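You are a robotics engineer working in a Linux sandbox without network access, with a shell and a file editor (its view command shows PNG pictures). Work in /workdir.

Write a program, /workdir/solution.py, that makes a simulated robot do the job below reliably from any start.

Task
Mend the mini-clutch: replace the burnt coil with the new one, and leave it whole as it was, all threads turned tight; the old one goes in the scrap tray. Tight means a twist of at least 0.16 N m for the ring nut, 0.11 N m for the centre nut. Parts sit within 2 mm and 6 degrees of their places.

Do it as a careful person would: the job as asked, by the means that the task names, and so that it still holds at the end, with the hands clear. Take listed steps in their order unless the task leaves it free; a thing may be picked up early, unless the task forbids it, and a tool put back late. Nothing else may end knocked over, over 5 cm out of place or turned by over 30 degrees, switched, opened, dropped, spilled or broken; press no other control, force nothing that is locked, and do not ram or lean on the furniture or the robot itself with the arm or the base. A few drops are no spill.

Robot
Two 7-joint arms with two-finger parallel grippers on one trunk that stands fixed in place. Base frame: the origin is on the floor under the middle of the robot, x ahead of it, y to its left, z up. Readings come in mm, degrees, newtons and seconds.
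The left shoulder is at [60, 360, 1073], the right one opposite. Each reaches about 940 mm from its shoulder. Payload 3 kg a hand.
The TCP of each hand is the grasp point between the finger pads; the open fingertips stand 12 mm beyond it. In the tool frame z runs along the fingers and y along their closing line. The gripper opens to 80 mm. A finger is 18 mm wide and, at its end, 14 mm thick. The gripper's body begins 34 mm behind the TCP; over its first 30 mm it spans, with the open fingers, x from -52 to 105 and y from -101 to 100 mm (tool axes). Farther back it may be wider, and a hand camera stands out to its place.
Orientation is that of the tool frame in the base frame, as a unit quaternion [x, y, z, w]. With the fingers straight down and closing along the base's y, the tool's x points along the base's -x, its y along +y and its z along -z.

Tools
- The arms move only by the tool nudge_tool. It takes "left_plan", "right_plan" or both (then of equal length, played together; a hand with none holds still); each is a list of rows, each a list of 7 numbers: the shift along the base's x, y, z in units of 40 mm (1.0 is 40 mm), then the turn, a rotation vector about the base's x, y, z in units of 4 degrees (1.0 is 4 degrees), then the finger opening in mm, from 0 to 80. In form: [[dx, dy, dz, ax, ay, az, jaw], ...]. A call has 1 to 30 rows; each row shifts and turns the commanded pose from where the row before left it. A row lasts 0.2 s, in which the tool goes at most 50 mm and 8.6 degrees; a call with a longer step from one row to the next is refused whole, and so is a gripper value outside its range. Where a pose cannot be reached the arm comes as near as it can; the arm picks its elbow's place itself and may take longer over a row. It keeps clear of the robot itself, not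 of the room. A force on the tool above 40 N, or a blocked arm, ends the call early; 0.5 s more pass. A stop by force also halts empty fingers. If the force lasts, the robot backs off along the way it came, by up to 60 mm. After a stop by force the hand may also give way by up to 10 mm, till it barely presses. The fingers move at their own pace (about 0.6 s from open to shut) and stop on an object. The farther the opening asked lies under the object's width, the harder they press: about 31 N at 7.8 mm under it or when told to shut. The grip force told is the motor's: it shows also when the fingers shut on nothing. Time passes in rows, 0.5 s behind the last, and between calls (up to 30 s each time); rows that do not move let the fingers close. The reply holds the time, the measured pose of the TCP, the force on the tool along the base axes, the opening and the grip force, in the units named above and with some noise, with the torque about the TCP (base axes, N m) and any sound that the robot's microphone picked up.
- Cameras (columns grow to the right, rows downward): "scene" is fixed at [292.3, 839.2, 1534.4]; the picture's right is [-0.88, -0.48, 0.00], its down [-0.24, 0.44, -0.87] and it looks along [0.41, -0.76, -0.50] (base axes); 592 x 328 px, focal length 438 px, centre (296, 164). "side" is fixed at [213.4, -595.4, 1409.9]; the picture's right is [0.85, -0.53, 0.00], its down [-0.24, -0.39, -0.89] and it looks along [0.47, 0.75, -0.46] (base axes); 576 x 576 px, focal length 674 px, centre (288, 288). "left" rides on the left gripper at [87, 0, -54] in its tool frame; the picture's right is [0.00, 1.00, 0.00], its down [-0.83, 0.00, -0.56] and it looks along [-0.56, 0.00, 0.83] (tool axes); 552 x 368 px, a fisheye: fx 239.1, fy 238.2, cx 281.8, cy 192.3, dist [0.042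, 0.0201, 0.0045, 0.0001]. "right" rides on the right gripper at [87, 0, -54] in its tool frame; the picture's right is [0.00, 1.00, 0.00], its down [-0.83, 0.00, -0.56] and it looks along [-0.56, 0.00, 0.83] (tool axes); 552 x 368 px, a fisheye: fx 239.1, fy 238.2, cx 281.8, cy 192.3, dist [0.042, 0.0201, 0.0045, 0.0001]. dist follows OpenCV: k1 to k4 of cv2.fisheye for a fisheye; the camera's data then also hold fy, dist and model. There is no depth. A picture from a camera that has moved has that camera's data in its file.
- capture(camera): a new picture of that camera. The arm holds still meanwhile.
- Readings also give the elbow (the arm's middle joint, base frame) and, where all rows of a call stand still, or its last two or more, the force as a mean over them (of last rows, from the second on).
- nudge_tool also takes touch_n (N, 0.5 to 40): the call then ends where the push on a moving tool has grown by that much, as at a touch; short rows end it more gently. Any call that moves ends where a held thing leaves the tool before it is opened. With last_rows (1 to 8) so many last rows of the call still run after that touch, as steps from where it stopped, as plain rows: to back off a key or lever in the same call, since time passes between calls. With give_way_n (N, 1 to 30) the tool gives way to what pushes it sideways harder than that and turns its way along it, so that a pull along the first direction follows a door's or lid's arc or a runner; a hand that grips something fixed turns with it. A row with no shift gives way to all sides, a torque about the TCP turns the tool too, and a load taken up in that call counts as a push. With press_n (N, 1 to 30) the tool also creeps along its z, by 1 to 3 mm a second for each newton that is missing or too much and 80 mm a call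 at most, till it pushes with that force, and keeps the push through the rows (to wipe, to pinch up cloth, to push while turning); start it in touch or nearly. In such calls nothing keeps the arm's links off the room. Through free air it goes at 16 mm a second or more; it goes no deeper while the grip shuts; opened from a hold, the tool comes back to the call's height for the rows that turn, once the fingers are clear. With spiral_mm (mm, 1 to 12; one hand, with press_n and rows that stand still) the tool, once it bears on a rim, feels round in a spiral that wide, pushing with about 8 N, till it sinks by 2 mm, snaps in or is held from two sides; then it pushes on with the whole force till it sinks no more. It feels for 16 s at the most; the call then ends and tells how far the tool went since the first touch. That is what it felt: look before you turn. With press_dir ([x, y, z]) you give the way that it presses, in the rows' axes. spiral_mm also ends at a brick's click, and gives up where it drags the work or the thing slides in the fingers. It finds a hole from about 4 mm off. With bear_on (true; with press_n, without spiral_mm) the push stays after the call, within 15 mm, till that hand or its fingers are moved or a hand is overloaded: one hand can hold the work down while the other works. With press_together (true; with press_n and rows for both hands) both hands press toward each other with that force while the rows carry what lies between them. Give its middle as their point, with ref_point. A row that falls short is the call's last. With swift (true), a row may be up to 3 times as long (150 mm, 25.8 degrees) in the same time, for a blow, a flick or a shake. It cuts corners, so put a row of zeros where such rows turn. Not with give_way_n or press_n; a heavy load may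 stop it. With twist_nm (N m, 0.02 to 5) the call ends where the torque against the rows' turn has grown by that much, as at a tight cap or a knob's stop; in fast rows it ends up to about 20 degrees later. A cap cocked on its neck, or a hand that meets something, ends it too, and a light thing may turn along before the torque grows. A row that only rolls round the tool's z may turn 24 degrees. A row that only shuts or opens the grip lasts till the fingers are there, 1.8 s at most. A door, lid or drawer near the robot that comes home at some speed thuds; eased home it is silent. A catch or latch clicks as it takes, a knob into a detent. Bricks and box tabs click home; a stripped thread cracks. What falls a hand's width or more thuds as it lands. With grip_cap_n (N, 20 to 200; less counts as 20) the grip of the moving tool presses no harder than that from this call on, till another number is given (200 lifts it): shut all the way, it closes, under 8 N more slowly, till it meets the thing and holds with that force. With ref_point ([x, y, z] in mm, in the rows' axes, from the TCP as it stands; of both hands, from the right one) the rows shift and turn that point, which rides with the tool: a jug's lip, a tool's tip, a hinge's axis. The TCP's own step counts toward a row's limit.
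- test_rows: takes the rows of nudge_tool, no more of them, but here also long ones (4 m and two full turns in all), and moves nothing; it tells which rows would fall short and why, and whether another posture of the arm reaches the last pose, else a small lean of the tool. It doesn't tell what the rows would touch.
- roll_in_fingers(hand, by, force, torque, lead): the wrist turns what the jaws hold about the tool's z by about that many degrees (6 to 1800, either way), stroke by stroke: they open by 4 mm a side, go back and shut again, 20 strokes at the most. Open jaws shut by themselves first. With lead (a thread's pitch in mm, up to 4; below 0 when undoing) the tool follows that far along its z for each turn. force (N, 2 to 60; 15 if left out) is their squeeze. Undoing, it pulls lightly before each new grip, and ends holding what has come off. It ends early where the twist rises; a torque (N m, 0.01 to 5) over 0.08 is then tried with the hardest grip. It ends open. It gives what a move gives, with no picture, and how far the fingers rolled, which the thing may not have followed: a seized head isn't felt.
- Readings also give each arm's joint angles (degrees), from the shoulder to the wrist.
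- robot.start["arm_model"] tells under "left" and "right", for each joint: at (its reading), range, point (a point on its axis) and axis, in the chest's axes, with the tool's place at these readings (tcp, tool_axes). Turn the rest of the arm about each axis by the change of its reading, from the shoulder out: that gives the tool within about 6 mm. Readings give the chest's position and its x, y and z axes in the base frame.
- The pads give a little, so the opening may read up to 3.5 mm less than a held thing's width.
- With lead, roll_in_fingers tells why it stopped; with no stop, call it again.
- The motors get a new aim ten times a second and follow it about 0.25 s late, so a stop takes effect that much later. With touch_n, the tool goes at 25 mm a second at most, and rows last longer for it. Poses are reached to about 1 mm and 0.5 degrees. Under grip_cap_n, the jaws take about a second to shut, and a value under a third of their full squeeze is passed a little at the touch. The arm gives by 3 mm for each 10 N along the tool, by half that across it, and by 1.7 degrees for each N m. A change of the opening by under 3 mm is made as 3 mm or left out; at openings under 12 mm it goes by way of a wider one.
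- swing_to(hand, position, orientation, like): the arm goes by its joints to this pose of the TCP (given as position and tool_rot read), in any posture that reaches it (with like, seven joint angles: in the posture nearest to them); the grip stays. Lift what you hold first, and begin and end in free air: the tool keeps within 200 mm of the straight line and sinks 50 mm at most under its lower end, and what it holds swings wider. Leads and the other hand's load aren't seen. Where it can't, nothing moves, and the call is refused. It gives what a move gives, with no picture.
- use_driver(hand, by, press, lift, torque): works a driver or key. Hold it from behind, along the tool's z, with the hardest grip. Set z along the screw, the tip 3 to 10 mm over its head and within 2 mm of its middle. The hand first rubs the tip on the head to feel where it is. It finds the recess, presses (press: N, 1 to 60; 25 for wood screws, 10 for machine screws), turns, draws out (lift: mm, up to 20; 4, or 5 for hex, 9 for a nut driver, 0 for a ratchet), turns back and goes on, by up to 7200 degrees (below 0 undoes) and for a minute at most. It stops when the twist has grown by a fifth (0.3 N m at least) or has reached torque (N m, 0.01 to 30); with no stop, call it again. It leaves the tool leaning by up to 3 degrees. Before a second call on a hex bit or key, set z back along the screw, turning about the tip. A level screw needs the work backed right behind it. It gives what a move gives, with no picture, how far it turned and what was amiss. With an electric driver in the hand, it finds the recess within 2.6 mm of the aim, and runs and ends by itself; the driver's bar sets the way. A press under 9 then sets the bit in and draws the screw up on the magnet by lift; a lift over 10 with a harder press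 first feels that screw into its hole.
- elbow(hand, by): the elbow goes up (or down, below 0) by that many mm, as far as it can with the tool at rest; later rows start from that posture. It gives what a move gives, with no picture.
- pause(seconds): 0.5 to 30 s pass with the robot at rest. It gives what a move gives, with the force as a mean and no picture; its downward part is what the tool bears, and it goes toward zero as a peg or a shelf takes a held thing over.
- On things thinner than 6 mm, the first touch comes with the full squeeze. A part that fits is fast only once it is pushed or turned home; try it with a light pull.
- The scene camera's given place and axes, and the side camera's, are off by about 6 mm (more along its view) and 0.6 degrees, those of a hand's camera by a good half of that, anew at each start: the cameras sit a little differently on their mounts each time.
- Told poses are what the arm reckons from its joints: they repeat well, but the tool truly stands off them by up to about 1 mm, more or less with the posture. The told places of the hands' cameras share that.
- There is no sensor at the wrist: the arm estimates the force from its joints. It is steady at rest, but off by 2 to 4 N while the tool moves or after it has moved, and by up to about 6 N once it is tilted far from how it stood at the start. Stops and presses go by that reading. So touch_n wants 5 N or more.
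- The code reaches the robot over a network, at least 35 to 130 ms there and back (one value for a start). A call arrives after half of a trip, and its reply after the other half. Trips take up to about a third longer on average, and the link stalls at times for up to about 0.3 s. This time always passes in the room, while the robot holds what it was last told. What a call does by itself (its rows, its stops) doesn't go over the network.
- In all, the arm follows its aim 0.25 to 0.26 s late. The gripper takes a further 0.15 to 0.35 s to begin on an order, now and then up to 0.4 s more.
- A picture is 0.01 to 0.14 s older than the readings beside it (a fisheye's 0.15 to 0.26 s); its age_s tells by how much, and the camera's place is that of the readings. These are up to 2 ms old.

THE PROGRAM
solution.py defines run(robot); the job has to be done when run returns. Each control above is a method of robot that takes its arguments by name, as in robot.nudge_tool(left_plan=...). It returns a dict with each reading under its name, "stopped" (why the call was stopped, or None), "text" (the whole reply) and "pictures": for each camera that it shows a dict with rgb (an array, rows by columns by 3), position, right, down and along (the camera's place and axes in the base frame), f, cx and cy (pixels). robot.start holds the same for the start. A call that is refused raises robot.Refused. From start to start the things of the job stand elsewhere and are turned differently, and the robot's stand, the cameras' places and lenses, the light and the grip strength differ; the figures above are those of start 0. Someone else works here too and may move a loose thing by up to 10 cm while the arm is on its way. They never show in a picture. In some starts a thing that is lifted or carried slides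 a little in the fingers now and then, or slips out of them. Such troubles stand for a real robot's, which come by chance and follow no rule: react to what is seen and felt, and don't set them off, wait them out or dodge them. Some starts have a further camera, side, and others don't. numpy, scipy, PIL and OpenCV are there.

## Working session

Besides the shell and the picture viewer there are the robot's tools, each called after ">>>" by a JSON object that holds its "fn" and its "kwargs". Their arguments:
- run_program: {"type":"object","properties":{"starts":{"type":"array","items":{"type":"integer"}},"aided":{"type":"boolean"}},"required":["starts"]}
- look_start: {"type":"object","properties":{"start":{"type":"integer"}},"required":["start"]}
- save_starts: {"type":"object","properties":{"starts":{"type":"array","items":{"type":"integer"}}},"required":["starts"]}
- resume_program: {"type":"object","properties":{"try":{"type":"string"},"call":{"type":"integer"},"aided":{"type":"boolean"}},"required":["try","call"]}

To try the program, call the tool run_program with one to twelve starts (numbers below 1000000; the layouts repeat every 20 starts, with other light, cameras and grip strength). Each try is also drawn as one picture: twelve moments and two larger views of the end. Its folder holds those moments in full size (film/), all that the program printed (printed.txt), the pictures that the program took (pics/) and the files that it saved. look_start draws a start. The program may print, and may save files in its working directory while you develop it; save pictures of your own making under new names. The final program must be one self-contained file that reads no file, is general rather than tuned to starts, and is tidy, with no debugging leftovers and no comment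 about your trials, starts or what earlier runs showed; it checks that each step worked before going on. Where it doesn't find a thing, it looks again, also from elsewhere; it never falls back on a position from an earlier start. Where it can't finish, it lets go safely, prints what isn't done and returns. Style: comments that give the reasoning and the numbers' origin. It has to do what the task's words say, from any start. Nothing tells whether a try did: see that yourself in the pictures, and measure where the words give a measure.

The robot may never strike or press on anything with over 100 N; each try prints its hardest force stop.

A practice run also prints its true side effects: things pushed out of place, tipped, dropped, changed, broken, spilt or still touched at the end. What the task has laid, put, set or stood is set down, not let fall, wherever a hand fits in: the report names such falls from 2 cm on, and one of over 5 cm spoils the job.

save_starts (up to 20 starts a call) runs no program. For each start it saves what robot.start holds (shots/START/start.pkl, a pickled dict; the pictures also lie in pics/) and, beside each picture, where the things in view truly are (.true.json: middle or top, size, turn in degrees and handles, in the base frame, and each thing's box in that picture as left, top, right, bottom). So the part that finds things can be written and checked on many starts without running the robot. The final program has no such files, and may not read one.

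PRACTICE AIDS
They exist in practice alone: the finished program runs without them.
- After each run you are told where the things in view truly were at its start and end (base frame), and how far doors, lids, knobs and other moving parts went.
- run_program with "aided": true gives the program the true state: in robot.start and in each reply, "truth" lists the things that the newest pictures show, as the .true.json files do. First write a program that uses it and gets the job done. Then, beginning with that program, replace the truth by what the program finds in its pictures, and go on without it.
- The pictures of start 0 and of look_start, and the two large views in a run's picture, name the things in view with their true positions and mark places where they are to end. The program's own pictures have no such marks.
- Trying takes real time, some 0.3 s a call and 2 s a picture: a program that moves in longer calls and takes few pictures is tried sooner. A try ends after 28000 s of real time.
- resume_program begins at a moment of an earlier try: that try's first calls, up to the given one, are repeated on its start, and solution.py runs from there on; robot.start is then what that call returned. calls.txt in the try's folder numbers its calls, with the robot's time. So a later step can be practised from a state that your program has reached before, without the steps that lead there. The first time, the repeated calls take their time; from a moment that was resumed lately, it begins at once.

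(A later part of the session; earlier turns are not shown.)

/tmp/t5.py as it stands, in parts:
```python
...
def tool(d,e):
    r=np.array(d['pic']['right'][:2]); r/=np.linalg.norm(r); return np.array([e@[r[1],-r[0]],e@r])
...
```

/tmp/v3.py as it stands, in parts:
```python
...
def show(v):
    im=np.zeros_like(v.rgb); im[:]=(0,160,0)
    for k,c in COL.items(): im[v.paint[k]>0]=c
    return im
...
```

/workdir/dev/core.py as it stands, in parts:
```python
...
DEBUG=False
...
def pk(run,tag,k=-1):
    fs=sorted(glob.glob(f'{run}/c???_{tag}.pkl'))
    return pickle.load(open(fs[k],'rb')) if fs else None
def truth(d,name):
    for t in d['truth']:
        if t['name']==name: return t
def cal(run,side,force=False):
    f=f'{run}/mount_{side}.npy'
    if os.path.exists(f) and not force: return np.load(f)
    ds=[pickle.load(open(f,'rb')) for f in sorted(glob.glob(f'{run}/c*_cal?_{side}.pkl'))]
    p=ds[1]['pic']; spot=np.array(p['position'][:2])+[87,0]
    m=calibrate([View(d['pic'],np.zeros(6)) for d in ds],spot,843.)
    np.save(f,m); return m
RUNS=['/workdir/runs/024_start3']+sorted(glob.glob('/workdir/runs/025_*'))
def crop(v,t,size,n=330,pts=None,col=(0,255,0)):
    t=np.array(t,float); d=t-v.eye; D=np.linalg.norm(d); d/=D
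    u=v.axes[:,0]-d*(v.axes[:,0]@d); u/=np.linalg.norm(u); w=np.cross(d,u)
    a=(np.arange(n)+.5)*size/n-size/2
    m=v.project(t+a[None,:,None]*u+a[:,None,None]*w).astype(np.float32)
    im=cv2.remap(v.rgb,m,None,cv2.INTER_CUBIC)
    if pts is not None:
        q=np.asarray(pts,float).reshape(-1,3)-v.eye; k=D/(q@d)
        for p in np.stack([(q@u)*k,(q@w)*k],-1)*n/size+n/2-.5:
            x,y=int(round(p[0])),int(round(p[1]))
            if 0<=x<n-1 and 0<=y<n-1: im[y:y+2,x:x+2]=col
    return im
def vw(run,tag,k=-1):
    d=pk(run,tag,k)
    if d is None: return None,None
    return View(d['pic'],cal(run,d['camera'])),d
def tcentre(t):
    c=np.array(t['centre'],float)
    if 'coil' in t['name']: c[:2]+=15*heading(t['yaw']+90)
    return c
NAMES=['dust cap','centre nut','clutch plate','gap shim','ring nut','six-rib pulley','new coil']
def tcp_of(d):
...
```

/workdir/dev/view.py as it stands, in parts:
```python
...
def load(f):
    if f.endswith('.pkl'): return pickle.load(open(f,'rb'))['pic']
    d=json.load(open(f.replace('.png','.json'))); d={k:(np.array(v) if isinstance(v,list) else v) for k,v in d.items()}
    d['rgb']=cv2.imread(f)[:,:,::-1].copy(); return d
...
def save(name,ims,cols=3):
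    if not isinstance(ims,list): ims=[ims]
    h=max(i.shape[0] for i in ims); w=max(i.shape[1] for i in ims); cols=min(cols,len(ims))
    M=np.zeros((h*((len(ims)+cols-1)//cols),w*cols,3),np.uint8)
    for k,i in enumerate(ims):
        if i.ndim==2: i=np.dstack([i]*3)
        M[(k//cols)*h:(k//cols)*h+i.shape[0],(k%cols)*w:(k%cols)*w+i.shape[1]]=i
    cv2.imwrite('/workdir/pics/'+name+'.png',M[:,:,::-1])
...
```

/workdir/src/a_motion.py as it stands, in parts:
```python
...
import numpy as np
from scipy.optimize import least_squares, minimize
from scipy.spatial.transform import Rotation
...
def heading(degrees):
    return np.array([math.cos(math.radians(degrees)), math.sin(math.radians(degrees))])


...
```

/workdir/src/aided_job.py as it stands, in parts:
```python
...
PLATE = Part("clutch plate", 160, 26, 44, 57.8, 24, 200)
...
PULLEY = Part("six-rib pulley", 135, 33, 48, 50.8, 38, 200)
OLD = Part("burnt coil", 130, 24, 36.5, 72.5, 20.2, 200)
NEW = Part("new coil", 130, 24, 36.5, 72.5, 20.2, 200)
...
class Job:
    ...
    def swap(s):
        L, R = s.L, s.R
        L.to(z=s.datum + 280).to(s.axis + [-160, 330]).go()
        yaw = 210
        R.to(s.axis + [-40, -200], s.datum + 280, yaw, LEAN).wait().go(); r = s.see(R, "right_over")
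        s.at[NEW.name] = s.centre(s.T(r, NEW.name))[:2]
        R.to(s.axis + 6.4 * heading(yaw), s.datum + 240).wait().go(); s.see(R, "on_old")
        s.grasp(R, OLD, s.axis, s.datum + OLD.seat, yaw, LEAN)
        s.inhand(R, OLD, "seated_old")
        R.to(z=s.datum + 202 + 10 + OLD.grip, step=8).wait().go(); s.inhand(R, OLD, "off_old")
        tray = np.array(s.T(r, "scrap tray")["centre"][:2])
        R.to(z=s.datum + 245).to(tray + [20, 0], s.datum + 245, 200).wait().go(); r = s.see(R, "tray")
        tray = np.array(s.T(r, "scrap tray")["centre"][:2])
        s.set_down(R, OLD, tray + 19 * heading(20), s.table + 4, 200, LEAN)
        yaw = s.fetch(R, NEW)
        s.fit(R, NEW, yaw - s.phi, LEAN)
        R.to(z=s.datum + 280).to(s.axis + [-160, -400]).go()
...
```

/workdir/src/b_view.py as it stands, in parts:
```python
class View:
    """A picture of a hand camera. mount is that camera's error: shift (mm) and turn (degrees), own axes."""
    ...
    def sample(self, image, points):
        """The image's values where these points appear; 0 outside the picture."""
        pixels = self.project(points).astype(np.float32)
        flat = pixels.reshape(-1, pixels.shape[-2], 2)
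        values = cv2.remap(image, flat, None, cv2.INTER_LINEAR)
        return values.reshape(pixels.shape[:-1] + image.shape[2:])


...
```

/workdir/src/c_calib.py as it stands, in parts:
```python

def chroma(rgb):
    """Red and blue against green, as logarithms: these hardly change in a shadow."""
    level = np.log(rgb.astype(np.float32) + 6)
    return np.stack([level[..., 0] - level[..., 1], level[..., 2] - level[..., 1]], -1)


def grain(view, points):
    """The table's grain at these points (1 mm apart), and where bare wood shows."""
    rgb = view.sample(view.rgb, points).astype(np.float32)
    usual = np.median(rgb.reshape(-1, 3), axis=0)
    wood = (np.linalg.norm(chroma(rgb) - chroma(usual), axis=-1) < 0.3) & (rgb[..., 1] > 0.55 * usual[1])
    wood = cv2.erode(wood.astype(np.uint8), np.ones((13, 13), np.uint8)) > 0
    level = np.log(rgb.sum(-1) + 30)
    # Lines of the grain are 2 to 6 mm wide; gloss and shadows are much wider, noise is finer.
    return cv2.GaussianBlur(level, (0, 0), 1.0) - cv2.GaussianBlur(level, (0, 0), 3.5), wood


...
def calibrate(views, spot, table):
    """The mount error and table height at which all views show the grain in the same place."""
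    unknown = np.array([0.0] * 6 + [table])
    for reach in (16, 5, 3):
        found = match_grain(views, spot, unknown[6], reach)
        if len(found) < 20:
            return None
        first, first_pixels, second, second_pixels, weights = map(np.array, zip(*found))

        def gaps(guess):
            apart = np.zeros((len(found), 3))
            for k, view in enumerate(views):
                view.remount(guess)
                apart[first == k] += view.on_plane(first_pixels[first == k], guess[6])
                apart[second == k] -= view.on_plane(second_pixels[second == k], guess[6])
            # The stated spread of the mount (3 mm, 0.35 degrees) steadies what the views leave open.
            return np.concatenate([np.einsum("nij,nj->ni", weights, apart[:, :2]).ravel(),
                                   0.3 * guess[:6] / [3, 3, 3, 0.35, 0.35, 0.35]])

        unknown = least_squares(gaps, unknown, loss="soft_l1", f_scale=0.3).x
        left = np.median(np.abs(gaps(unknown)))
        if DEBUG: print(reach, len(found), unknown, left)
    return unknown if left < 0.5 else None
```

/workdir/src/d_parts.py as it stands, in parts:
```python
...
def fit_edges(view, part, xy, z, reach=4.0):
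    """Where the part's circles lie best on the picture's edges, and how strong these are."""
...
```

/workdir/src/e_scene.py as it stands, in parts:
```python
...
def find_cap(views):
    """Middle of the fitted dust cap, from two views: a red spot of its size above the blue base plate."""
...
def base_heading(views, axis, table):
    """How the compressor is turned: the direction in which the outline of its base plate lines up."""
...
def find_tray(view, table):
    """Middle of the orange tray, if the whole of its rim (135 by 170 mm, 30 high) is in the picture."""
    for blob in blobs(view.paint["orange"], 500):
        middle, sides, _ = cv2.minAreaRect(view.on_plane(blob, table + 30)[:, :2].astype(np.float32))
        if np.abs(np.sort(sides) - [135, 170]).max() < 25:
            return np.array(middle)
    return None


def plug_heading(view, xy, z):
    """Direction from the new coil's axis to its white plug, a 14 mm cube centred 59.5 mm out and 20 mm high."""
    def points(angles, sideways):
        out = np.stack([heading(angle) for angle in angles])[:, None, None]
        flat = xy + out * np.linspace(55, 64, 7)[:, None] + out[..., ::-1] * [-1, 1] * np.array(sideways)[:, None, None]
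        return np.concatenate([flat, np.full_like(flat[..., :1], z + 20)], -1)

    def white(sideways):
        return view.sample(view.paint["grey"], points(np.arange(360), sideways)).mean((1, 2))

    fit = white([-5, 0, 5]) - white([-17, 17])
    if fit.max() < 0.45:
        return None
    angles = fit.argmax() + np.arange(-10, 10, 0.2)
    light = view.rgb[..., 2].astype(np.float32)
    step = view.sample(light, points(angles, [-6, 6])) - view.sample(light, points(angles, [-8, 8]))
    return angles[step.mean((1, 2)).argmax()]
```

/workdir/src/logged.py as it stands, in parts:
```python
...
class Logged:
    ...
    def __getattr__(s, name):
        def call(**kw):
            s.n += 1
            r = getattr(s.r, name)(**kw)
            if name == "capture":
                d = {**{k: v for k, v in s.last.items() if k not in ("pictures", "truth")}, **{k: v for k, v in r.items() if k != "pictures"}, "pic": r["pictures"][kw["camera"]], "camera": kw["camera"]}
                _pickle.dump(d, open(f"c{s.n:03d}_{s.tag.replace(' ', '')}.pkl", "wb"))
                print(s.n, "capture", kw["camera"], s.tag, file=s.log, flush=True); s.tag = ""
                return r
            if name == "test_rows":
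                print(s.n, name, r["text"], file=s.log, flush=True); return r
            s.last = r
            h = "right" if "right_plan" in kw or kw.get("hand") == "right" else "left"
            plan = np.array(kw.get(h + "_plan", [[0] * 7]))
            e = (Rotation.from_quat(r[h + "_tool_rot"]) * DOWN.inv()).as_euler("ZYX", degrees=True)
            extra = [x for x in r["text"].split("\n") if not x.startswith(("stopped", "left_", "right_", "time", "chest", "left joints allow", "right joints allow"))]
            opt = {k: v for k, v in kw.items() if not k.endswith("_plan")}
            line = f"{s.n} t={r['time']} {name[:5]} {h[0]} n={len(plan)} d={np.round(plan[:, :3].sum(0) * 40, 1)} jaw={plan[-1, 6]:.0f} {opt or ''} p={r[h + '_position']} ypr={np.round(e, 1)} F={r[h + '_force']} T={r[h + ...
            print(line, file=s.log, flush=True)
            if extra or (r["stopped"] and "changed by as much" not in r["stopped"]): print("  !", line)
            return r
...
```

```bash
cd /workdir && cut -c1-1100 runs/017_start2/printed.txt | tail -14; echo; cut -c1-1300 runs/022_start2/printed.txt | tail -24
```

```text
[(71.0, 0.42, 41.0), (60.6, 0.31, 41.0), (50.7, 0.24, 41.2), (41.0, 0.3, 41.0), (30.7, 0.35, 41.0), (20.9, 0.52, 41.2)]
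   truth: [('ring nut', [720.0, 90.0, 1013.0], -39.0, 0)]
[825.8] more left p=[ 720.2   90.2 1022.7] ypr=[18.6 -0.   0.1] F=[-2.1, 3.2, 0.5] T=[0.05, 0.12, 0.41] w=41.2 g=29.1 stop=
[826.8] more left p=[ 720.4   90.3 1022.7] ypr=[16.6 -0.   0.1] F=[-1.8, 2.9, 0.1] T=[0.11, -0.09, 0.42] w=41.0 g=29.2 stop=
   truth: [('ring nut', [720.0, 90.0, 1013.0], -39.0, 0)]
[827.8] more left p=[ 720.5   90.3 1022.7] ypr=[14.7 -0.   0.1] F=[-3.7, 3.3, 0.2] T=[0.03, -0.11, 0.41] w=41.0 g=29.4 stop=
[828.8] more left p=[ 720.4   90.3 1022.7] ypr=[13.  -0.   0.2] F=[-2.3, 3.4, -0.1] T=[0.14, -0.1, 0.55] w=41.0 g=28.6 stop=
   truth: [('ring nut', [720.0, 90.0, 1013.0], -39.0, 0)]
[829.9] more left p=[ 720.1   90.2 1022.7] ypr=[10.9 -0.1  0.1] F=[-3.4, 3.9, 0.5] T=[0.01, 0.03, 0.61] w=41.0 g=28.3 stop=
[830.8] more left p=[ 720.7   90.3 1022.7] ypr=[ 8.8 -0.   0.1] F=[-2.4, 3.6, 0.4] T=[-0.06, 0.01, 0.7] w=41.0 g=28.2 stop=
   truth: [('ring nut', [720.0, 90.0, 1013.0], -39.0, 0)]
[831.9] more left p=[ 720.1   90.3 1022.8] ypr=[ 6.5 -0.1 -0. ] F=[-3.0, 3.4, 0.9] T=[-0.04, 0.07, 0.5] w=40.8 g=27.1 stop=
[832.9] more left p=[ 720.6   90.3 1022.8] ypr=[ 4.8 -0.1 -0. ] F=[-1.4, 2.4, 1.2] T=[0.06, 0.0, 0.4] w=40.8 g=27.7 stop=
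   truth: [('ring nut', [720.0, 90.0, 1013.0], -39.0, 0)]

[1189.2] grip left p=[ 721.1   90.5 1040.6] ypr=[-91.2  -0.1  -0.1] F=[0.5, 0.0, 0.7] T=[-0.1, 0.1, 0.04] w=30.0 g=0.0 stop=
   fine 1 [ 0.2  0.3 -0.2]
[1202.2] down left p=[561.1 279.8 855.3] ypr=[-0.3 -0.3  0.1] F=[0.3, 0.8, 1.8] T=[-0.23, -0.03, 0.13] w=42.0 g=0.1 stop=
[1203.9] grip left p=[561.1 280.  855.4] ypr=[-0.5 -0.1  0.5] F=[0.4, 0.5, 1.5] T=[-0.24, -0.12, 0.12] w=24.2 g=28.9 stop=
[1205.0] lift left p=[561.1 280.  885.2] ypr=[-0.3 -0.1  0.3] F=[0.1, -1.4, -0.4] T=[-0.16, -0.07, 0.06] w=24.2 g=28.6 stop=
   truth: [('dust cap', [561.0, 280.0, 879.0], -90.0, 0)]
   fine 3 [-1.1  0.1  0.4]
   truth: [('dust cap', [719.0, 90.0, 1054.0], -89.0, 0)]
[1216.3] set left p=[ 720.    90.1 1043.8] ypr=[ 0.2 -0.1  0.5] F=[0.5, 0.2, 2.2] T=[-0.09, -0.14, 0.0] w=24.2 g=28.7 stop=stopped in row 11 (left hand): the force on the tool changed by as much as 
   truth: [('dust cap', [720.0, 90.0, 1038.0], -89.0, 0)]
[1217.5] push left p=[ 720.    90.  1043.7] ypr=[ 0.2 -0.2  0.5] F=[0.4, 0.2, 4.1] T=[-0.11, -0.15, 0.0] w=24.2 g=29.1 stop=
[1218.7] push left p=[ 720.    89.9 1043.7] ypr=[ 0.2 -0.2  0.5] F=[0.4, 0.3, 5.9] T=[-0.1, -0.13, 0.0] w=24.2 g=29.1 stop=
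[1219.9] push left p=[ 720.1   89.8 1043.6] ypr=[ 0.2 -0.2  0.5] F=[0.2, 0.4, 7.7] T=[-0.09, -0.15, -0.01] w=24.2 g=29.4 stop=
[1221.0] push left p=[ 720.2   89.7 1043.6] ypr=[ 0.3 -0.3  0.5] F=[0.2, 0.6, 9.4] T=[-0.1, -0.13, -0.01] w=24.2 g=29.2 stop=
[1222.2] push left p=[ 720.3   89.6 1043.6] ypr=[ 0.3 -0.3  0.5] F=[0.0, 1.0, 11.2] T=[-0.09, -0.12, -0.02] w=24.2 g=28.7 stop=
[1223.4] push left p=[ 720.5   89.6 1043.6] ypr=[ 0.3 -0.3  0.5] F=[-0.4, 1.5, 13.0] T=[-0.1, -0.11, -0.01] w=24.2 g=29.3 stop=
[1224.6] push left p=[ 720.2   89.7 1043.5] ypr=[ 0.3 -0.5  0.5] F=[0.6, 0.1, 14.4] T=[-0.09, -0.13, -0.02] w=24.2 g=28.8 stop=
[1225.8] push left p=[ 720.5   89.6 1043.5] ypr=[ 0.3 -0.5  0.5] F=[-0.6, 1.8, 16.3] T=[-0.08, -0.11, -0.01] w=24.2 g=29.5 stop=
[1227.0] push left p=[ 720.3   89.7 1043.4] ypr=[ 0.3 -0.5  0.5] F=[0.3, 0.7, 17.8] T=[-0.08, -0.12, -0.01] w=24.2 g=29.3 stop=
[1228.1] push left p=[ 720.4   90.5 1042.5] ypr=[ 0.3 -0.5  0.5] F=[0.1, 3.4, 18.1] T=[-0.06, -0.05, -0.02] w=24.2 g=28.9 stop=
      ['heard: snap']
[1229.3] push left p=[ 720.4   90.5 1042.5] ypr=[ 0.3 -0.5  0.5] F=[-0.4, 3.6, 20.0] T=[-0.06, -0.05, 0.0] w=24.2 g=29.1 stop=
[1230.5] push left p=[ 720.4   90.5 1042.5] ypr=[ 0.5 -0.6  0.5] F=[-0.4, 3.8, 21.3] T=[-0.05, -0.05, 0.01] w=24.2 g=29.4 stop=
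   truth: [('dust cap', [720.0, 90.0, 1036.0], -89.0, 0)]
```

```bash
cd /workdir && cat >> src/e_scene.py <<'E'


def rivets(view, xy, z):
    """The fine pattern round the clutch plate's flange, one column a degree; blank where the hub hides it."""
    out = np.stack([heading(angle) for angle in range(360)])
    flat = xy + np.arange(32, 42, 0.6)[:, None, None] * out
    level = np.log(view.sample(view.rgb, np.concatenate([flat, np.full_like(flat[..., :1], z + 5)], -1)).sum(-1) + 60.0)
    fine = gaussian_filter1d(level, 1, mode="wrap") - gaussian_filter1d(level, 4, mode="wrap")
    toward = view.eye[:2] - xy
    return fine * (out @ toward > 0)


def turn_between(before, after):
    """By how many degrees the plate has turned between two such patterns (its three springs repeat every 120)."""
    return max(range(-60, 60), key=lambda turn: (np.roll(before, turn, axis=1) * after).sum())
E
sed -i 's/^from scipy.optimize/from scipy.ndimage import gaussian_filter1d, maximum_filter\nfrom scipy.optimize/' src/a_motion.py
cat > /tmp/t8.py <<'E'
exec(open('/workdir/dev/core.py').read())
ims=[]
for run in RUNS:
    m=cal(run,'left'); P=[]
    for tag in ('parked_clutchplate','near_clutchplate','far_clutchplate','trouble','trouble2'):
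        d=pk(run,tag,0)
        if d is None or truth(d,'clutch plate') is None or truth(d,'clutch plate')['centre'][2]>900: continue
        v=View(d['pic'],m); t=truth(d,'clutch plate'); xy,e=fit_edges(v,PLATE,tcentre(t)[:2],m[6])
        P.append((rivets(v,xy,m[6]),t['yaw'],tag))
    out=[]
    for p,y,tag in P[1:]:
        sc=np.array([(np.roll(P[0][0],k,axis=1)*p).sum() for k in range(-60,60)])/np.sqrt((P[0][0]**2).sum()*(p**2).sum())
        k=sc.argmax(); far=np.abs(np.arange(120)-k)>5
        out.append((tag[:7],turn_between(P[0][0],p),y-P[0][1],round(float(sc.max()),2),round(float(sc[far].max()),2)))
    print(run[-8:],out)
    for p,y,tag in P: ims.append(cv2.resize(np.clip(128+p*500,0,255).astype(np.uint8),None,fx=2,fy=2))
save('a',ims,2)
E
python3 /tmp/t8.py
```

```text
4_start3 [('near_cl', 0, 0.0, 0.96, 0.13), ('far_clu', 0, 0.0, 0.65, 0.2)]
5_start0 [('near_cl', 0, 0.0, 0.94, 0.16), ('far_clu', 0, 0.0, 0.65, 0.2)]
_start11 [('near_cl', 0, 0.0, 0.87, 0.15), ('far_clu', 0, 0.0, 0.7, 0.21)]
_start12 [('near_cl', 0, 0.0, 0.84, 0.13), ('far_clu', 0, 0.0, 0.63, 0.19)]
_start17 [('near_cl', 0, 0.0, 0.92, 0.28), ('far_clu', 0, 0.0, 0.74, 0.24)]
_start18 [('near_cl', 0, 0.0, 0.86, 0.18), ('far_clu', 0, 0.0, 0.61, 0.15)]
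5_start6 [('near_cl', 0, 0.0, 0.95, 0.22), ('far_clu', 0, 0.0, 0.7, 0.24), ('trouble', -1, -1.0, 0.71, 0.18), ('trouble', -2, -1.0, 0.65, 0.14)]
```

View /workdir/pics/a.png

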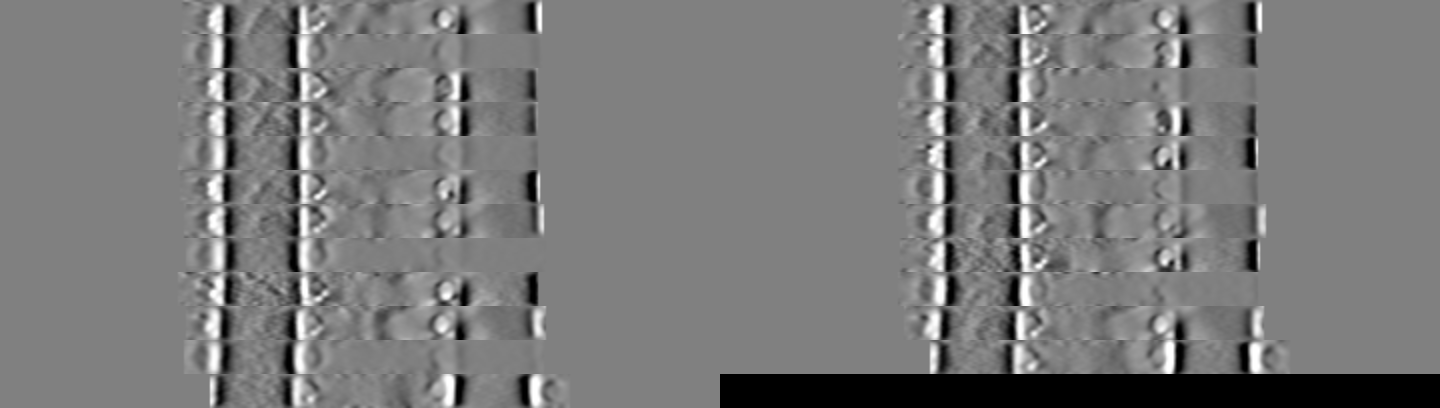

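```bash
cd /workdir && cp -r src src_old1 && cat > src/a_motion.py <<'E'
"""Replace the burnt coil of a small compressor clutch.

The left hand takes the stack apart (dust cap, centre nut, clutch plate, gap shim, ring nut, pulley) and
parks the parts. The right hand carries the burnt coil to the scrap tray and fits the new one. The left hand
then builds the stack up again and tightens both nuts.

The fits leave about a millimetre, which is less than the cameras' mounts are off. So each hand camera is first
calibrated on the table's grain, the shaft is found by touch, and each parked part is looked at once where it
was let go, which shows what error is left. Lengths are in mm, angles in degrees, forces in N.
"""
import functools
import itertools
import math
from dataclasses import dataclass

import cv2
import numpy as np
from scipy.ndimage import gaussian_filter1d, maximum_filter
from scipy.optimize import least_squares
from scipy.spatial.transform import Rotation

DOWN = Rotation.from_quat([0, 1, 0, 0])   # fingers straight down, closing along the base's y
TIP = 12.3                                # fingertips beyond the TCP
HARDEST = 200                             # the grip cap that lifts the cap
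SHAFT = 202                               # top of the shaft above the table
TRAVEL = 262                              # TCP above the table: the deepest load (38) clears the shaft by 22
UNDONE, DONE_UP = 85, -215                # a screwing stroke: five flats of a nut, within the last joint's range


class Trouble(Exception):
    """A step did not work."""


class Missed(Trouble):
    """A pick or a placing did not work and may be tried again."""


class Dropped(Missed):
    """The held part has left the fingers."""


# ---------------------------------------------------------------- the arms

def attitude(yaw, lean=0.0):
    """Tool orientation: fingers down, turned by yaw, then leaned so that the camera side rises."""
    return Rotation.from_euler("ZY", [yaw, lean], degrees=True) * DOWN


def heading(degrees):
    return np.array([math.cos(math.radians(degrees)), math.sin(math.radians(degrees))])


def turned(xy, degrees):
    return xy[0] * heading(degrees) + xy[1] * heading(degrees + 90)


class Hand:
    """One arm. to() queues rows and run() plays them; the aim is x, y, z, yaw, lean."""

    def __init__(self, robot, side):
        self.robot, self.side = robot, side
        self.sign = 1 if side == "left" else -1
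        self.rows, self.jaw = [], 80.0
        self.mount = np.zeros(6)   # the camera's error, see View
        self.axis = None           # the compressor's shaft as this arm reckons it
        self.held = None           # the loose part in the jaws,
        self.ahead = 0.0           # how far its axis is from the TCP along heading(yaw),
        self.home_yaw = 0.0        # and the yaw at which it is turned as it was on the shaft
        self.note(robot.start)
        self.sync(turn=True)

    def note(self, reply):
        self.reply = reply
        self.pos = np.array(reply[self.side + "_position"], float)
        self.rot = Rotation.from_quat(reply[self.side + "_tool_rot"])
        self.width = reply[self.side + "_grip_width"]
        self.twist = reply[self.side + "_wrist_torque"][2]
        yaw, self.lean, _ = (self.rot * DOWN.inv()).as_euler("ZYX", degrees=True)
        middle = -65 * self.sign   # middle of the last joint's range, as a yaw
        self.yaw = (yaw - middle + 180) % 360 - 180 + middle

    def sync(self, turn=False):
        """Count the next rows from where the tool is, not from where it was sent."""
        if turn:
            self.aim, self.aim_rot = np.array([*self.pos, self.yaw, self.lean]), self.rot
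        self.aim[:3] = self.pos
        return self

    def to(self, xy=None, z=None, yaw=None, lean=None, jaw=None, step=35.0, turn=20.0):
        goal = self.aim.copy()
        for where, value in ((slice(0, 2), xy), (2, z), (3, yaw), (4, lean)):
            if value is not None:
                goal[where] = value
        if jaw is not None:
            self.jaw = float(min(jaw, 80))
        if (self.aim_rot * attitude(*self.aim[3:]).inv()).magnitude() > 1e-3:
            self._row(self.aim)
        start, way = self.aim, goal - self.aim
        if max(abs(start[4]), abs(goal[4])) > 1.5 or np.linalg.norm(way[:3]) > 1.6:
            turn = min(turn, 8.0)   # only a pure roll may exceed 8.6 degrees a row
        count = max(1, math.ceil(np.linalg.norm(way[:3]) / step), math.ceil(np.hypot(*way[3:]) / turn))
        for k in range(1, count + 1):
            self._row(start + way * k / count)
        return self

    def _row(self, aim):
        rot = attitude(*aim[3:])
        turn = (rot * self.aim_rot.inv()).as_rotvec(degrees=True)
        self.rows.append([*map(float, (aim[:3] - self.aim[:3]) / 40), *map(float, turn / 4), self.jaw])
        self.aim, self.aim_rot = aim, rot

    def by(self, dz, **how):
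        return self.to(z=self.aim[2] + dz, **how)

    def wait(self, rows=1, jaw=None):
        if jaw is not None:
            self.jaw = float(min(jaw, 80))
        self.rows += [[0.0] * 6 + [self.jaw]] * rows
        return self

    def run(self, **options):
        """Play the queued rows. Returns False if a touch or a force ended them early."""
        rows, self.rows, stopped = self.rows, [], None
        while rows and not stopped:
            self.note(self.robot.nudge_tool(**{self.side + "_plan": rows[:30]}, **options))
            rows, stopped = rows[30:], self.reply["stopped"]
        if stopped:
            self.sync(turn=True)
        if self.held and (self.width < self.held.width - 4 or "left the tool" in (stopped or "")):
            part, self.held = self.held, None
            raise Dropped(f"the {part.name} slipped out of the fingers")
        return not stopped

    def go(self):
        """Play the queued rows as a move through free air."""
        if not self.run():
            raise Missed(f"the {self.side} arm was stopped on its way")

    def settle(self, xy, z, yaw, lean=0.0):
        """Come down to a pose in short steps until one of them lands well: each adds up to 0.5 mm of error."""
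        for above in (3.0, 1.5, 0.0, 0.5, 0.0):
            self.to(xy, z + above, yaw, lean, step=15).wait().go()
            off = np.linalg.norm(self.sync().pos[:2] - xy)
            if above < 2 and off < 0.3:
                break
        if off > 2 or abs(self.yaw - yaw) > 3:
            raise Missed(f"the {self.side} arm does not reach {np.round(xy)}")

    def feel_down(self, xy, z, push, step=3.0):
        """Sink toward z. Returns True if something bore before that.

        The force estimate wanders by up to 4 N, so a touch only counts once a second try gets no deeper."""
        yaw, lean = self.aim[3:]
        for _ in range(8):
            before = self.pos[2]
            if self.to(xy, z, yaw, lean, step=step).run(touch_n=push):
                return self.pos[2] > z + 1.6
            if before - self.pos[2] < 0.5:
                break
        return self.pos[2] > z + 1

    def press(self, force):
        """Bear down with this force on what lies just under the tool."""
        self.wait(14).run(press_n=force)
        self.sync()

    def shut(self, squeeze):
        self.wait(jaw=0).run(grip_cap_n=squeeze)

    def look(self):
        """A picture at rest; the extra row outlasts the arm's lag and the picture's age."""
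        self.wait().go()
        return View(self.robot.capture(camera=self.side)["pictures"][self.side], self.mount)


def hand_points(opening):
    """Points that fill the hand, in the tool frame: fingers, their links, body, its lug, camera and wrist."""
    jaw = min(opening, 80) / 2
    boxes = [(-9, 9, jaw, jaw + 14, -15, 12), (-9, 9, jaw, jaw + 26, -34, -15), (-17, 17, 0, 102, -105, -34),
             (-52, -17, 0, 16, -80, -46), (69, 110, 0, 25, -85, -50), (-44, 44, 0, 44, -200, -112)]
    half = [point for box in boxes for point in itertools.product(
        *(np.linspace(low, high, 2 + int((high - low) / 12)) for low, high in zip(box[::2], box[1::2])))]
    return np.concatenate([half, np.array(half) * [1, -1, 1]])
E
cat > src/b_view.py <<'E'


# ---------------------------------------------------------------- the cameras

def chroma(rgb):
    """Red and blue against green, as logarithms: these hardly change in a shadow."""
    level = np.log(rgb.astype(np.float32) + 6)
    return np.stack([level[..., 0] - level[..., 1], level[..., 2] - level[..., 1]], -1)


def grid(middle, half, step, z):
    """Points of a level square, indexed [along x, along y]."""
    line = np.arange(-half, half + step / 2, step)
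    x, y = np.meshgrid(middle[0] + line, middle[1] + line, indexing="ij")
    return np.stack([x, y, np.full_like(x, z)], -1)


def at_height(xy, z):
    return np.concatenate([xy, np.full_like(xy[..., :1], z)], -1)


class View:
    """A picture of a hand camera. mount is that camera's error: shift and turn, in its own axes."""

    def __init__(self, picture, mount):
        self.rgb = picture["rgb"].astype(np.float32)
        self.focal = np.array([picture["f"], picture["fy"]], float)
        self.middle = np.array([picture["cx"], picture["cy"]], float)
        self.bend = [*picture["dist"][::-1], 1.0]
        self.told_eye = np.array(picture["position"], float)
        self.told_axes = np.array([picture["right"], picture["down"], picture["along"]], float).T
        self.remount(mount)

    def remount(self, mount):
        self.eye = self.told_eye + self.told_axes @ mount[:3]
        self.axes = self.told_axes @ Rotation.from_rotvec(mount[3:6], degrees=True).as_matrix()

    def project(self, points):
        local = (points - self.eye) @ self.axes
        off = np.hypot(local[..., :1], local[..., 1:2]) + 1e-9
        angle = np.arctan2(off, local[..., 2:])
        return self.middle + self.focal * local[..., :2] / off * angle * np.polyval(self.bend, angle ** 2)

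    def ray(self, pixels):
        flat = (pixels - self.middle) / self.focal
        angle = bent = np.linalg.norm(flat, axis=-1, keepdims=True) + 1e-9
        for _ in range(12):
            angle = bent / np.polyval(self.bend, angle ** 2)
        return np.concatenate([flat / bent * np.sin(angle), np.cos(angle)], -1) @ self.axes.T

    def on_plane(self, pixels, z):
        ray = self.ray(pixels)
        return self.eye + ray * (z - self.eye[2]) / ray[..., 2:]

    def sample(self, image, points):
        """The image's values where these points appear; 0 outside the picture."""
        pixels = self.project(points).astype(np.float32)
        values = cv2.remap(image, pixels.reshape(-1, pixels.shape[-2], 2), None, cv2.INTER_LINEAR)
        return values.reshape(pixels.shape[:-1] + image.shape[2:])

    @functools.cached_property
    def wood(self):
        """The table's colour in this picture: the median of all that is bright and yellowish."""
        tint = chroma(self.rgb)
        woodlike = (abs(tint[..., 0] - 0.25) < 0.2) & (abs(tint[..., 1] + 0.5) < 0.38) & (self.rgb[..., 1] > 50)
        return np.median(self.rgb[woodlike], axis=0) if woodlike.any() else np.ones(3)

    @functools.cached_property
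    def paint(self):
        """Masks of the paints, judged against the wood so that light and colour cast drop out.

        Against wood, steel and black read (-0.2, 0.33), the cap (0.8, 0.3), blue paint (-1, 0.8) and the tray
        (0.5, -0.3); the limits lie halfway. Black and steel share one mask, since glare turns black white."""
        rgb = cv2.GaussianBlur(self.rgb, (0, 0), 0.6)
        red, blue = np.moveaxis(chroma(rgb) - chroma(self.wood), -1, 0)
        light = rgb[..., 1] / self.wood[1]
        wood = (np.hypot(red, blue) < 0.22) & (light > 0.45)
        orange = (red > 0.27) & (blue < 0)
        grey = (np.hypot(red + 0.2, blue - 0.35) < 0.3) & ~wood
        masks = {"wood": wood, "orange": orange, "ground": wood | orange, "thing": ~(wood | orange),
                 "grey": grey, "white": grey & (light > 0.65), "warm": blue < 0.2,
                 "red": (red > 0.5) & (blue > 0), "blue": (red < 0) & (blue > 0.55)}
        return {name: mask.astype(np.float32) for name, mask in masks.items()}
E
python3 - <<'E'
s=open('/workdir/src/c_calib.py').read()
a=s.index('def chroma'); b=s.index('def grain')
s=s[:a]+s[b:]
s=s.replace("        if DEBUG: print(reach, len(found), unknown, left)\n","")
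s=s.replace("        left = np.median(np.abs(gaps(unknown)))\n    return unknown if left < 0.5 else None","    return unknown if np.median(np.abs(gaps(unknown))) < 0.5 else None")
s=s.replace("view.sample(view.rgb, points).astype(np.float32)","view.sample(view.rgb, points)")
open('/workdir/src/c_calib.py','w').write(s)
E
cat > src/d_parts.py <<'E'


# ---------------------------------------------------------------- the parts, and finding them

@dataclass(frozen=True)
class Part:
    """Sizes are read off the parts, in calibrated pictures and with the jaws."""
    name: str
    seat: float         # underside above the table when fitted
    height: float
    radius: float
    width: float        # what the jaws read when they hold it
    grip: float         # TCP above its underside then: the tips stay 2 to 3 mm off whatever lies below
    colours: tuple      # rings (radius, height, paint) by which it is recognised
    edges: tuple        # circles (radius, height, half that shows: 1 near, -1 far, 0 both)
    park: tuple = ()    # where it is best put aside, from the shaft
    touch: float = 0    # opening at which the fingertips land on its top
    pitch: float = 0    # of its thread, which has six turns
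    squeeze: float = HARDEST
    lean: float = 0     # the coils sit so deep that the shaft has to pass beside the gripper's body


CAP = Part("dust cap", 187, 18, 12.5, 24.2, 14.5, park=(-165, 160), touch=4,
           colours=((6, 17, "red"), (8, 2, "red"), (25, 9, "ground")),
           edges=((12.5, 0.25, 1), (12.2, 15, -1)))
NUT = Part("centre nut", 186, 10, 8.5, 12.5, 16, park=(-105, 205), pitch=1.25, squeeze=30,
           colours=((4.5, 9, "grey"), (16, 5, "ground")),
           edges=((3.75, 8.8, 0), (7.7, 1, 1), (6.7, 10, -1)))
PLATE = Part("clutch plate", 160, 26, 44, 57.8, 24, park=(-135, 298), touch=42,
             colours=((18, 26, "grey"), (38, 3, "grey"), (56, 10, "ground")),
             edges=((44, 2, 1), (29, 22, -1)))
SHIM = Part("gap shim", 180, 2, 17.5, 34, 10.3, squeeze=20,       # looks given as it lies on its peg
            colours=((11, 1.5, "warm"), (2, 5, "grey"), (16, -15, "thing")),
            edges=((17.5, 1, 0), (17.75, -15.5, 1)))
RING = Part("ring nut", 168, 9, 21, 41, 14.8, park=(-30, 205), touch=33, pitch=1.5,
            colours=((17.5, 5, "thing"), (7, 4, "ground"), (29, 4, "ground")),
            edges=((20.6, 0.5, 1), (20.6, 8.7, -1), (14.4, 8, 1), (14.4, 0.25, -1)))
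PULLEY = Part("pulley", 135, 33, 48, 50.8, 38, park=(-5, 300), touch=36,
              colours=((21, 32, "thing"), (42, 24, "thing"), (62, 12, "ground")),
              edges=((15.25, 31.75, 0), (17.6, 31.75, 0), (21.25, 31.6, 0)))
BURNT = Part("burnt coil", 130, 24, 36.5, 72.5, 20.2, park=(-100, -400), lean=32,
             colours=((31.5, 24, "thing"), (21, 12, "thing"), (47, 12, "ground")),
             edges=((36.25, 23.25, 0), (15.25, 12, 0)))
COIL = Part("new coil", 130, 24, 36.5, 72.5, 20.2, park=(40, -220), lean=32,
            colours=((31.5, 24, "thing"), (20, 14, "warm"), (47, 12, "ground")),
            edges=((27.5, 24, 0), (35, 24, 0), (15.25, 16, 0)))
PEG = Part("shim's peg", 0, 21, 18, 18, 18.5,
           colours=((14, 3, "blue"), (30, 4, "ground")),
           edges=((17.75, 0.5, 1), (9, 16, 0)))
STACK = (CAP, NUT, PLATE, SHIM, RING, PULLEY)   # from the top down
PEG_SHOULDER = 16                               # where the shim rests
NOSE = ((13.75, 178, 0), (36.25, 153.25, 0))    # circles round the shaft once the pulley is off
CAP_MIDDLE = 193                                # middle of the red patch that the fitted cap makes
# The compressor as upright cylinders (x, y, radius, height): body, plug bracket, two ears, two ports.
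BODY = ((0, 0, 50, 205), (-58, 0, 22, 152), (0, 64, 19, 90), (0, -64, 19, 90), (55, 25, 14, 45), (55, -25, 14, 45))


def fit_edges(view, edges, xy, z):
    """Where, within 6 mm of xy, these circles lie best on the picture's edges, and how strong those are."""
    toward = math.degrees(math.atan2(*(view.eye[:2] - xy)[::-1]))
    outward = np.array([heading(toward + angle) for angle in range(0, 360, 6)])
    shown = [outward[outward @ outward[0] * half >= -0.01] for _, _, half in edges]
    rim = np.concatenate([at_height(radius * out, z + height) for out, (radius, height, _) in zip(shown, edges)])
    pixel = at_height(np.concatenate(shown), 0) * np.linalg.norm(view.eye - [*xy, z]) / view.focal[0]
    for reach, step in ((6, 0.75), (1, 0.1)):
        places = grid(xy, reach, step, 0).reshape(-1, 1, 3)
        change = view.sample(view.rgb, places + rim + pixel) - view.sample(view.rgb, places + rim - pixel)
        strength = np.sqrt(np.linalg.norm(change, axis=-1) / view.wood[1]).mean(-1)   # the root tames glints
        xy = places[strength.argmax(), 0, :2]
    return xy, strength.max()


def find_part(view, part, around, reach, z, taken=()):
    """Axis of the part, lying at height z within reach of a place and outside the taken discs (x, y, radius)."""
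    step, likeness = 2.0, 1.0
    for radius, height, paint in part.colours:
        rim = math.ceil(radius / step) + 1
        cells = np.arange(-rim, rim + 1) * step
        ring = np.clip(1 - abs(np.hypot(cells[:, None], cells) - radius) / step, 0, 1)
        flat = view.sample(view.paint[paint], grid(around, reach + rim * step, step, z + height))
        likeness = likeness * cv2.filter2D(flat, -1, ring / ring.sum())[rim:-rim, rim:-rim]
    likeness = cv2.GaussianBlur(likeness, (0, 0), 1.0)
    places = grid(around, reach, step, z)[..., :2]
    # The mere border of anything large scores about 0.25, with edges of about 0.3; parts have 0.55 and more.
    likely = (likeness == maximum_filter(likeness, 9)) & (likeness > 0.35)
    for x, y, radius in taken:
        likely &= np.linalg.norm(places - [x, y], axis=-1) > radius
    best, most = None, 0.0
    for fit, place in sorted(zip(likeness[likely], places[likely]), key=lambda pair: -pair[0])[:8]:
        xy, strength = fit_edges(view, part.edges, place, z)
        if strength > 0.45 and fit * strength > most:
            best, most = xy, fit * strength
    return best
E
python3 - <<'E'
s=open('/workdir/src/e_scene.py').read()
a=s.index('def plug_heading')
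s=s[:a]+'''def plug_heading(view, xy, z):
    """Direction from the new coil's axis to its white plug, whose top is 14 mm square, 59.5 out and 18.5 up."""
    def share(image, angles, sideways):
        points = [[xy + turned((out, side), angle) for out in (55, 58, 61, 64) for side in sideways] for angle in angles]
        return view.sample(image, at_height(np.array(points), z + 18.5)).mean(1)

    fit = share(view.paint["white"], range(360), (-5, 0, 5)) - share(view.paint["white"], range(360), (-17, 17))
    if fit.max() < 0.45:
        return None
    angles, blue = fit.argmax() + np.arange(-10, 10, 0.2), view.rgb[..., 2].copy()
    return angles[(share(blue, angles, (-6, 6)) - share(blue, angles, (-8, 8))).argmax()]


def springs(view, xy, z):
    """The pattern of the clutch plate's three leaf springs, one column a degree, from the half facing the camera."""
    out = np.array([heading(angle) for angle in range(360)])
    flange = at_height(xy + np.arange(32, 42, 0.6)[:, None, None] * out, z + 5)
    level = np.log(view.sample(view.rgb, flange).sum(-1) + 60)
    fine = gaussian_filter1d(level, 1, mode="wrap") - gaussian_filter1d(level, 4, mode="wrap")
    return (fine * (out @ (view.eye[:2] - xy) > 0)).reshape(-1, 3, 120).sum(1)


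def turn_between(before, after):
    """By how many degrees the plate has turned between two such patterns."""
    return max(range(-60, 60), key=lambda turn: (np.roll(before, turn, axis=1) * after).sum())


class Bench:
    """A map of the table in 5 mm cells: what has been seen bare, and what is the low tray."""

    def __init__(self, middle, table):
        self.cells = grid(middle, 600, 5, table)
        self.bare = np.zeros(self.cells.shape[:2], bool)
        self.tray = self.bare.copy()

    def add(self, view):
        for known, paint in ((self.bare, "wood"), (self.tray, "orange")):
            seen = (view.sample(view.paint[paint], self.cells) > 0.5).astype(np.uint8)
            known |= cv2.morphologyEx(seen, cv2.MORPH_OPEN, np.ones((5, 5), np.uint8)) > 0

    def strike_out(self, view, xy, radius):
        """Forget the cells round xy that this view does not show bare. Returns True if there were some."""
        covered = ((np.linalg.norm(self.cells[..., :2] - xy, axis=-1) < radius)
                   & (view.sample(view.paint["wood"], self.cells) < 0.1))
        if covered.sum() > 3:
            self.bare &= ~covered
        return covered.sum() > 3

    def free_place(self, wish, radius, margin, taken):
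        """The place nearest to the wish with that much bare wood round it, giving up margin where it must."""
        places = self.cells[..., :2]
        room = 5 * cv2.distanceTransform(self.bare.astype(np.uint8), cv2.DIST_L2, 5)
        for x, y, size in taken:
            room = np.minimum(room, np.linalg.norm(places - [x, y], axis=-1) - size)
        cost = np.linalg.norm(places - wish, axis=-1) + 10 * np.maximum(radius + margin - room, 0)
        best = np.unravel_index(cost.argmin(), cost.shape)
        if room[best] < radius:
            raise Trouble("there is no room on the table")
        return places[best]

    def clutter(self):
        """All else on the table as cylinders (x, y, radius, height), rising inward like the leaflet's stand."""
        outline = cv2.convexHull(np.argwhere(self.bare)[:, ::-1].astype(np.int32))
        table = cv2.fillConvexPoly(np.zeros(self.bare.shape, np.uint8), outline, 1)
        covered = (cv2.erode(table, np.ones((5, 5), np.uint8)) > 0) & ~self.bare
        covered[::2] = covered[:, ::2] = False
        depth = 5 * cv2.distanceTransform((~(self.bare | self.tray)).astype(np.uint8), cv2.DIST_L2, 5)[covered]
        return np.column_stack([self.cells[covered][:, :2], np.full(len(depth), 8), np.minimum(30 + 1.5 * depth, 250)])
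'''
s=s.replace("np.abs(np.sort(sides) - [135, 170]).max() < 25","np.abs(np.sort(sides) - [135, 170]).max() < 16")
open('/workdir/src/e_scene.py','w').write(s)
E
cat > src/f_job.py <<'E'


# ---------------------------------------------------------------- the job

# Offsets (along the jaws' faces, across them, turn) tried when a part does not go on. The jaws centre a part
# across their faces, so the first is the likelier error. A step is 1.1 mm, within the tightest fit of +-0.7.
SHIFTS = sorted(((1.1 * along, 1.1 * across, 0) for along in range(-3, 4) for across in range(-2, 3)),
                key=lambda shift: math.hypot(shift[0], 1.7 * shift[1]))[:21]
TURNS = [(0, 0, turn) for turn in (1.5, -1.5, 3, -3, 4.5, -4.5, 6, -6)]


class Job:
    def __init__(self, robot):
        self.robot = robot
        self.left, self.right = Hand(robot, "left"), Hand(robot, "right")
        self.axis = self.table = self.turn = None   # the shaft, the table's height, the compressor's yaw
        self.bench = self.peg = self.springs = None
        self.lying = {}    # part on the table or the peg -> its axis
        self.facing = {}   # part -> how far it is turned from its fitted state
        self.raised = {}   # part on the shaft -> how far it stands above its seat
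        self.bias = {}     # part -> what the camera gets wrong about it from near by, in the hand's axes

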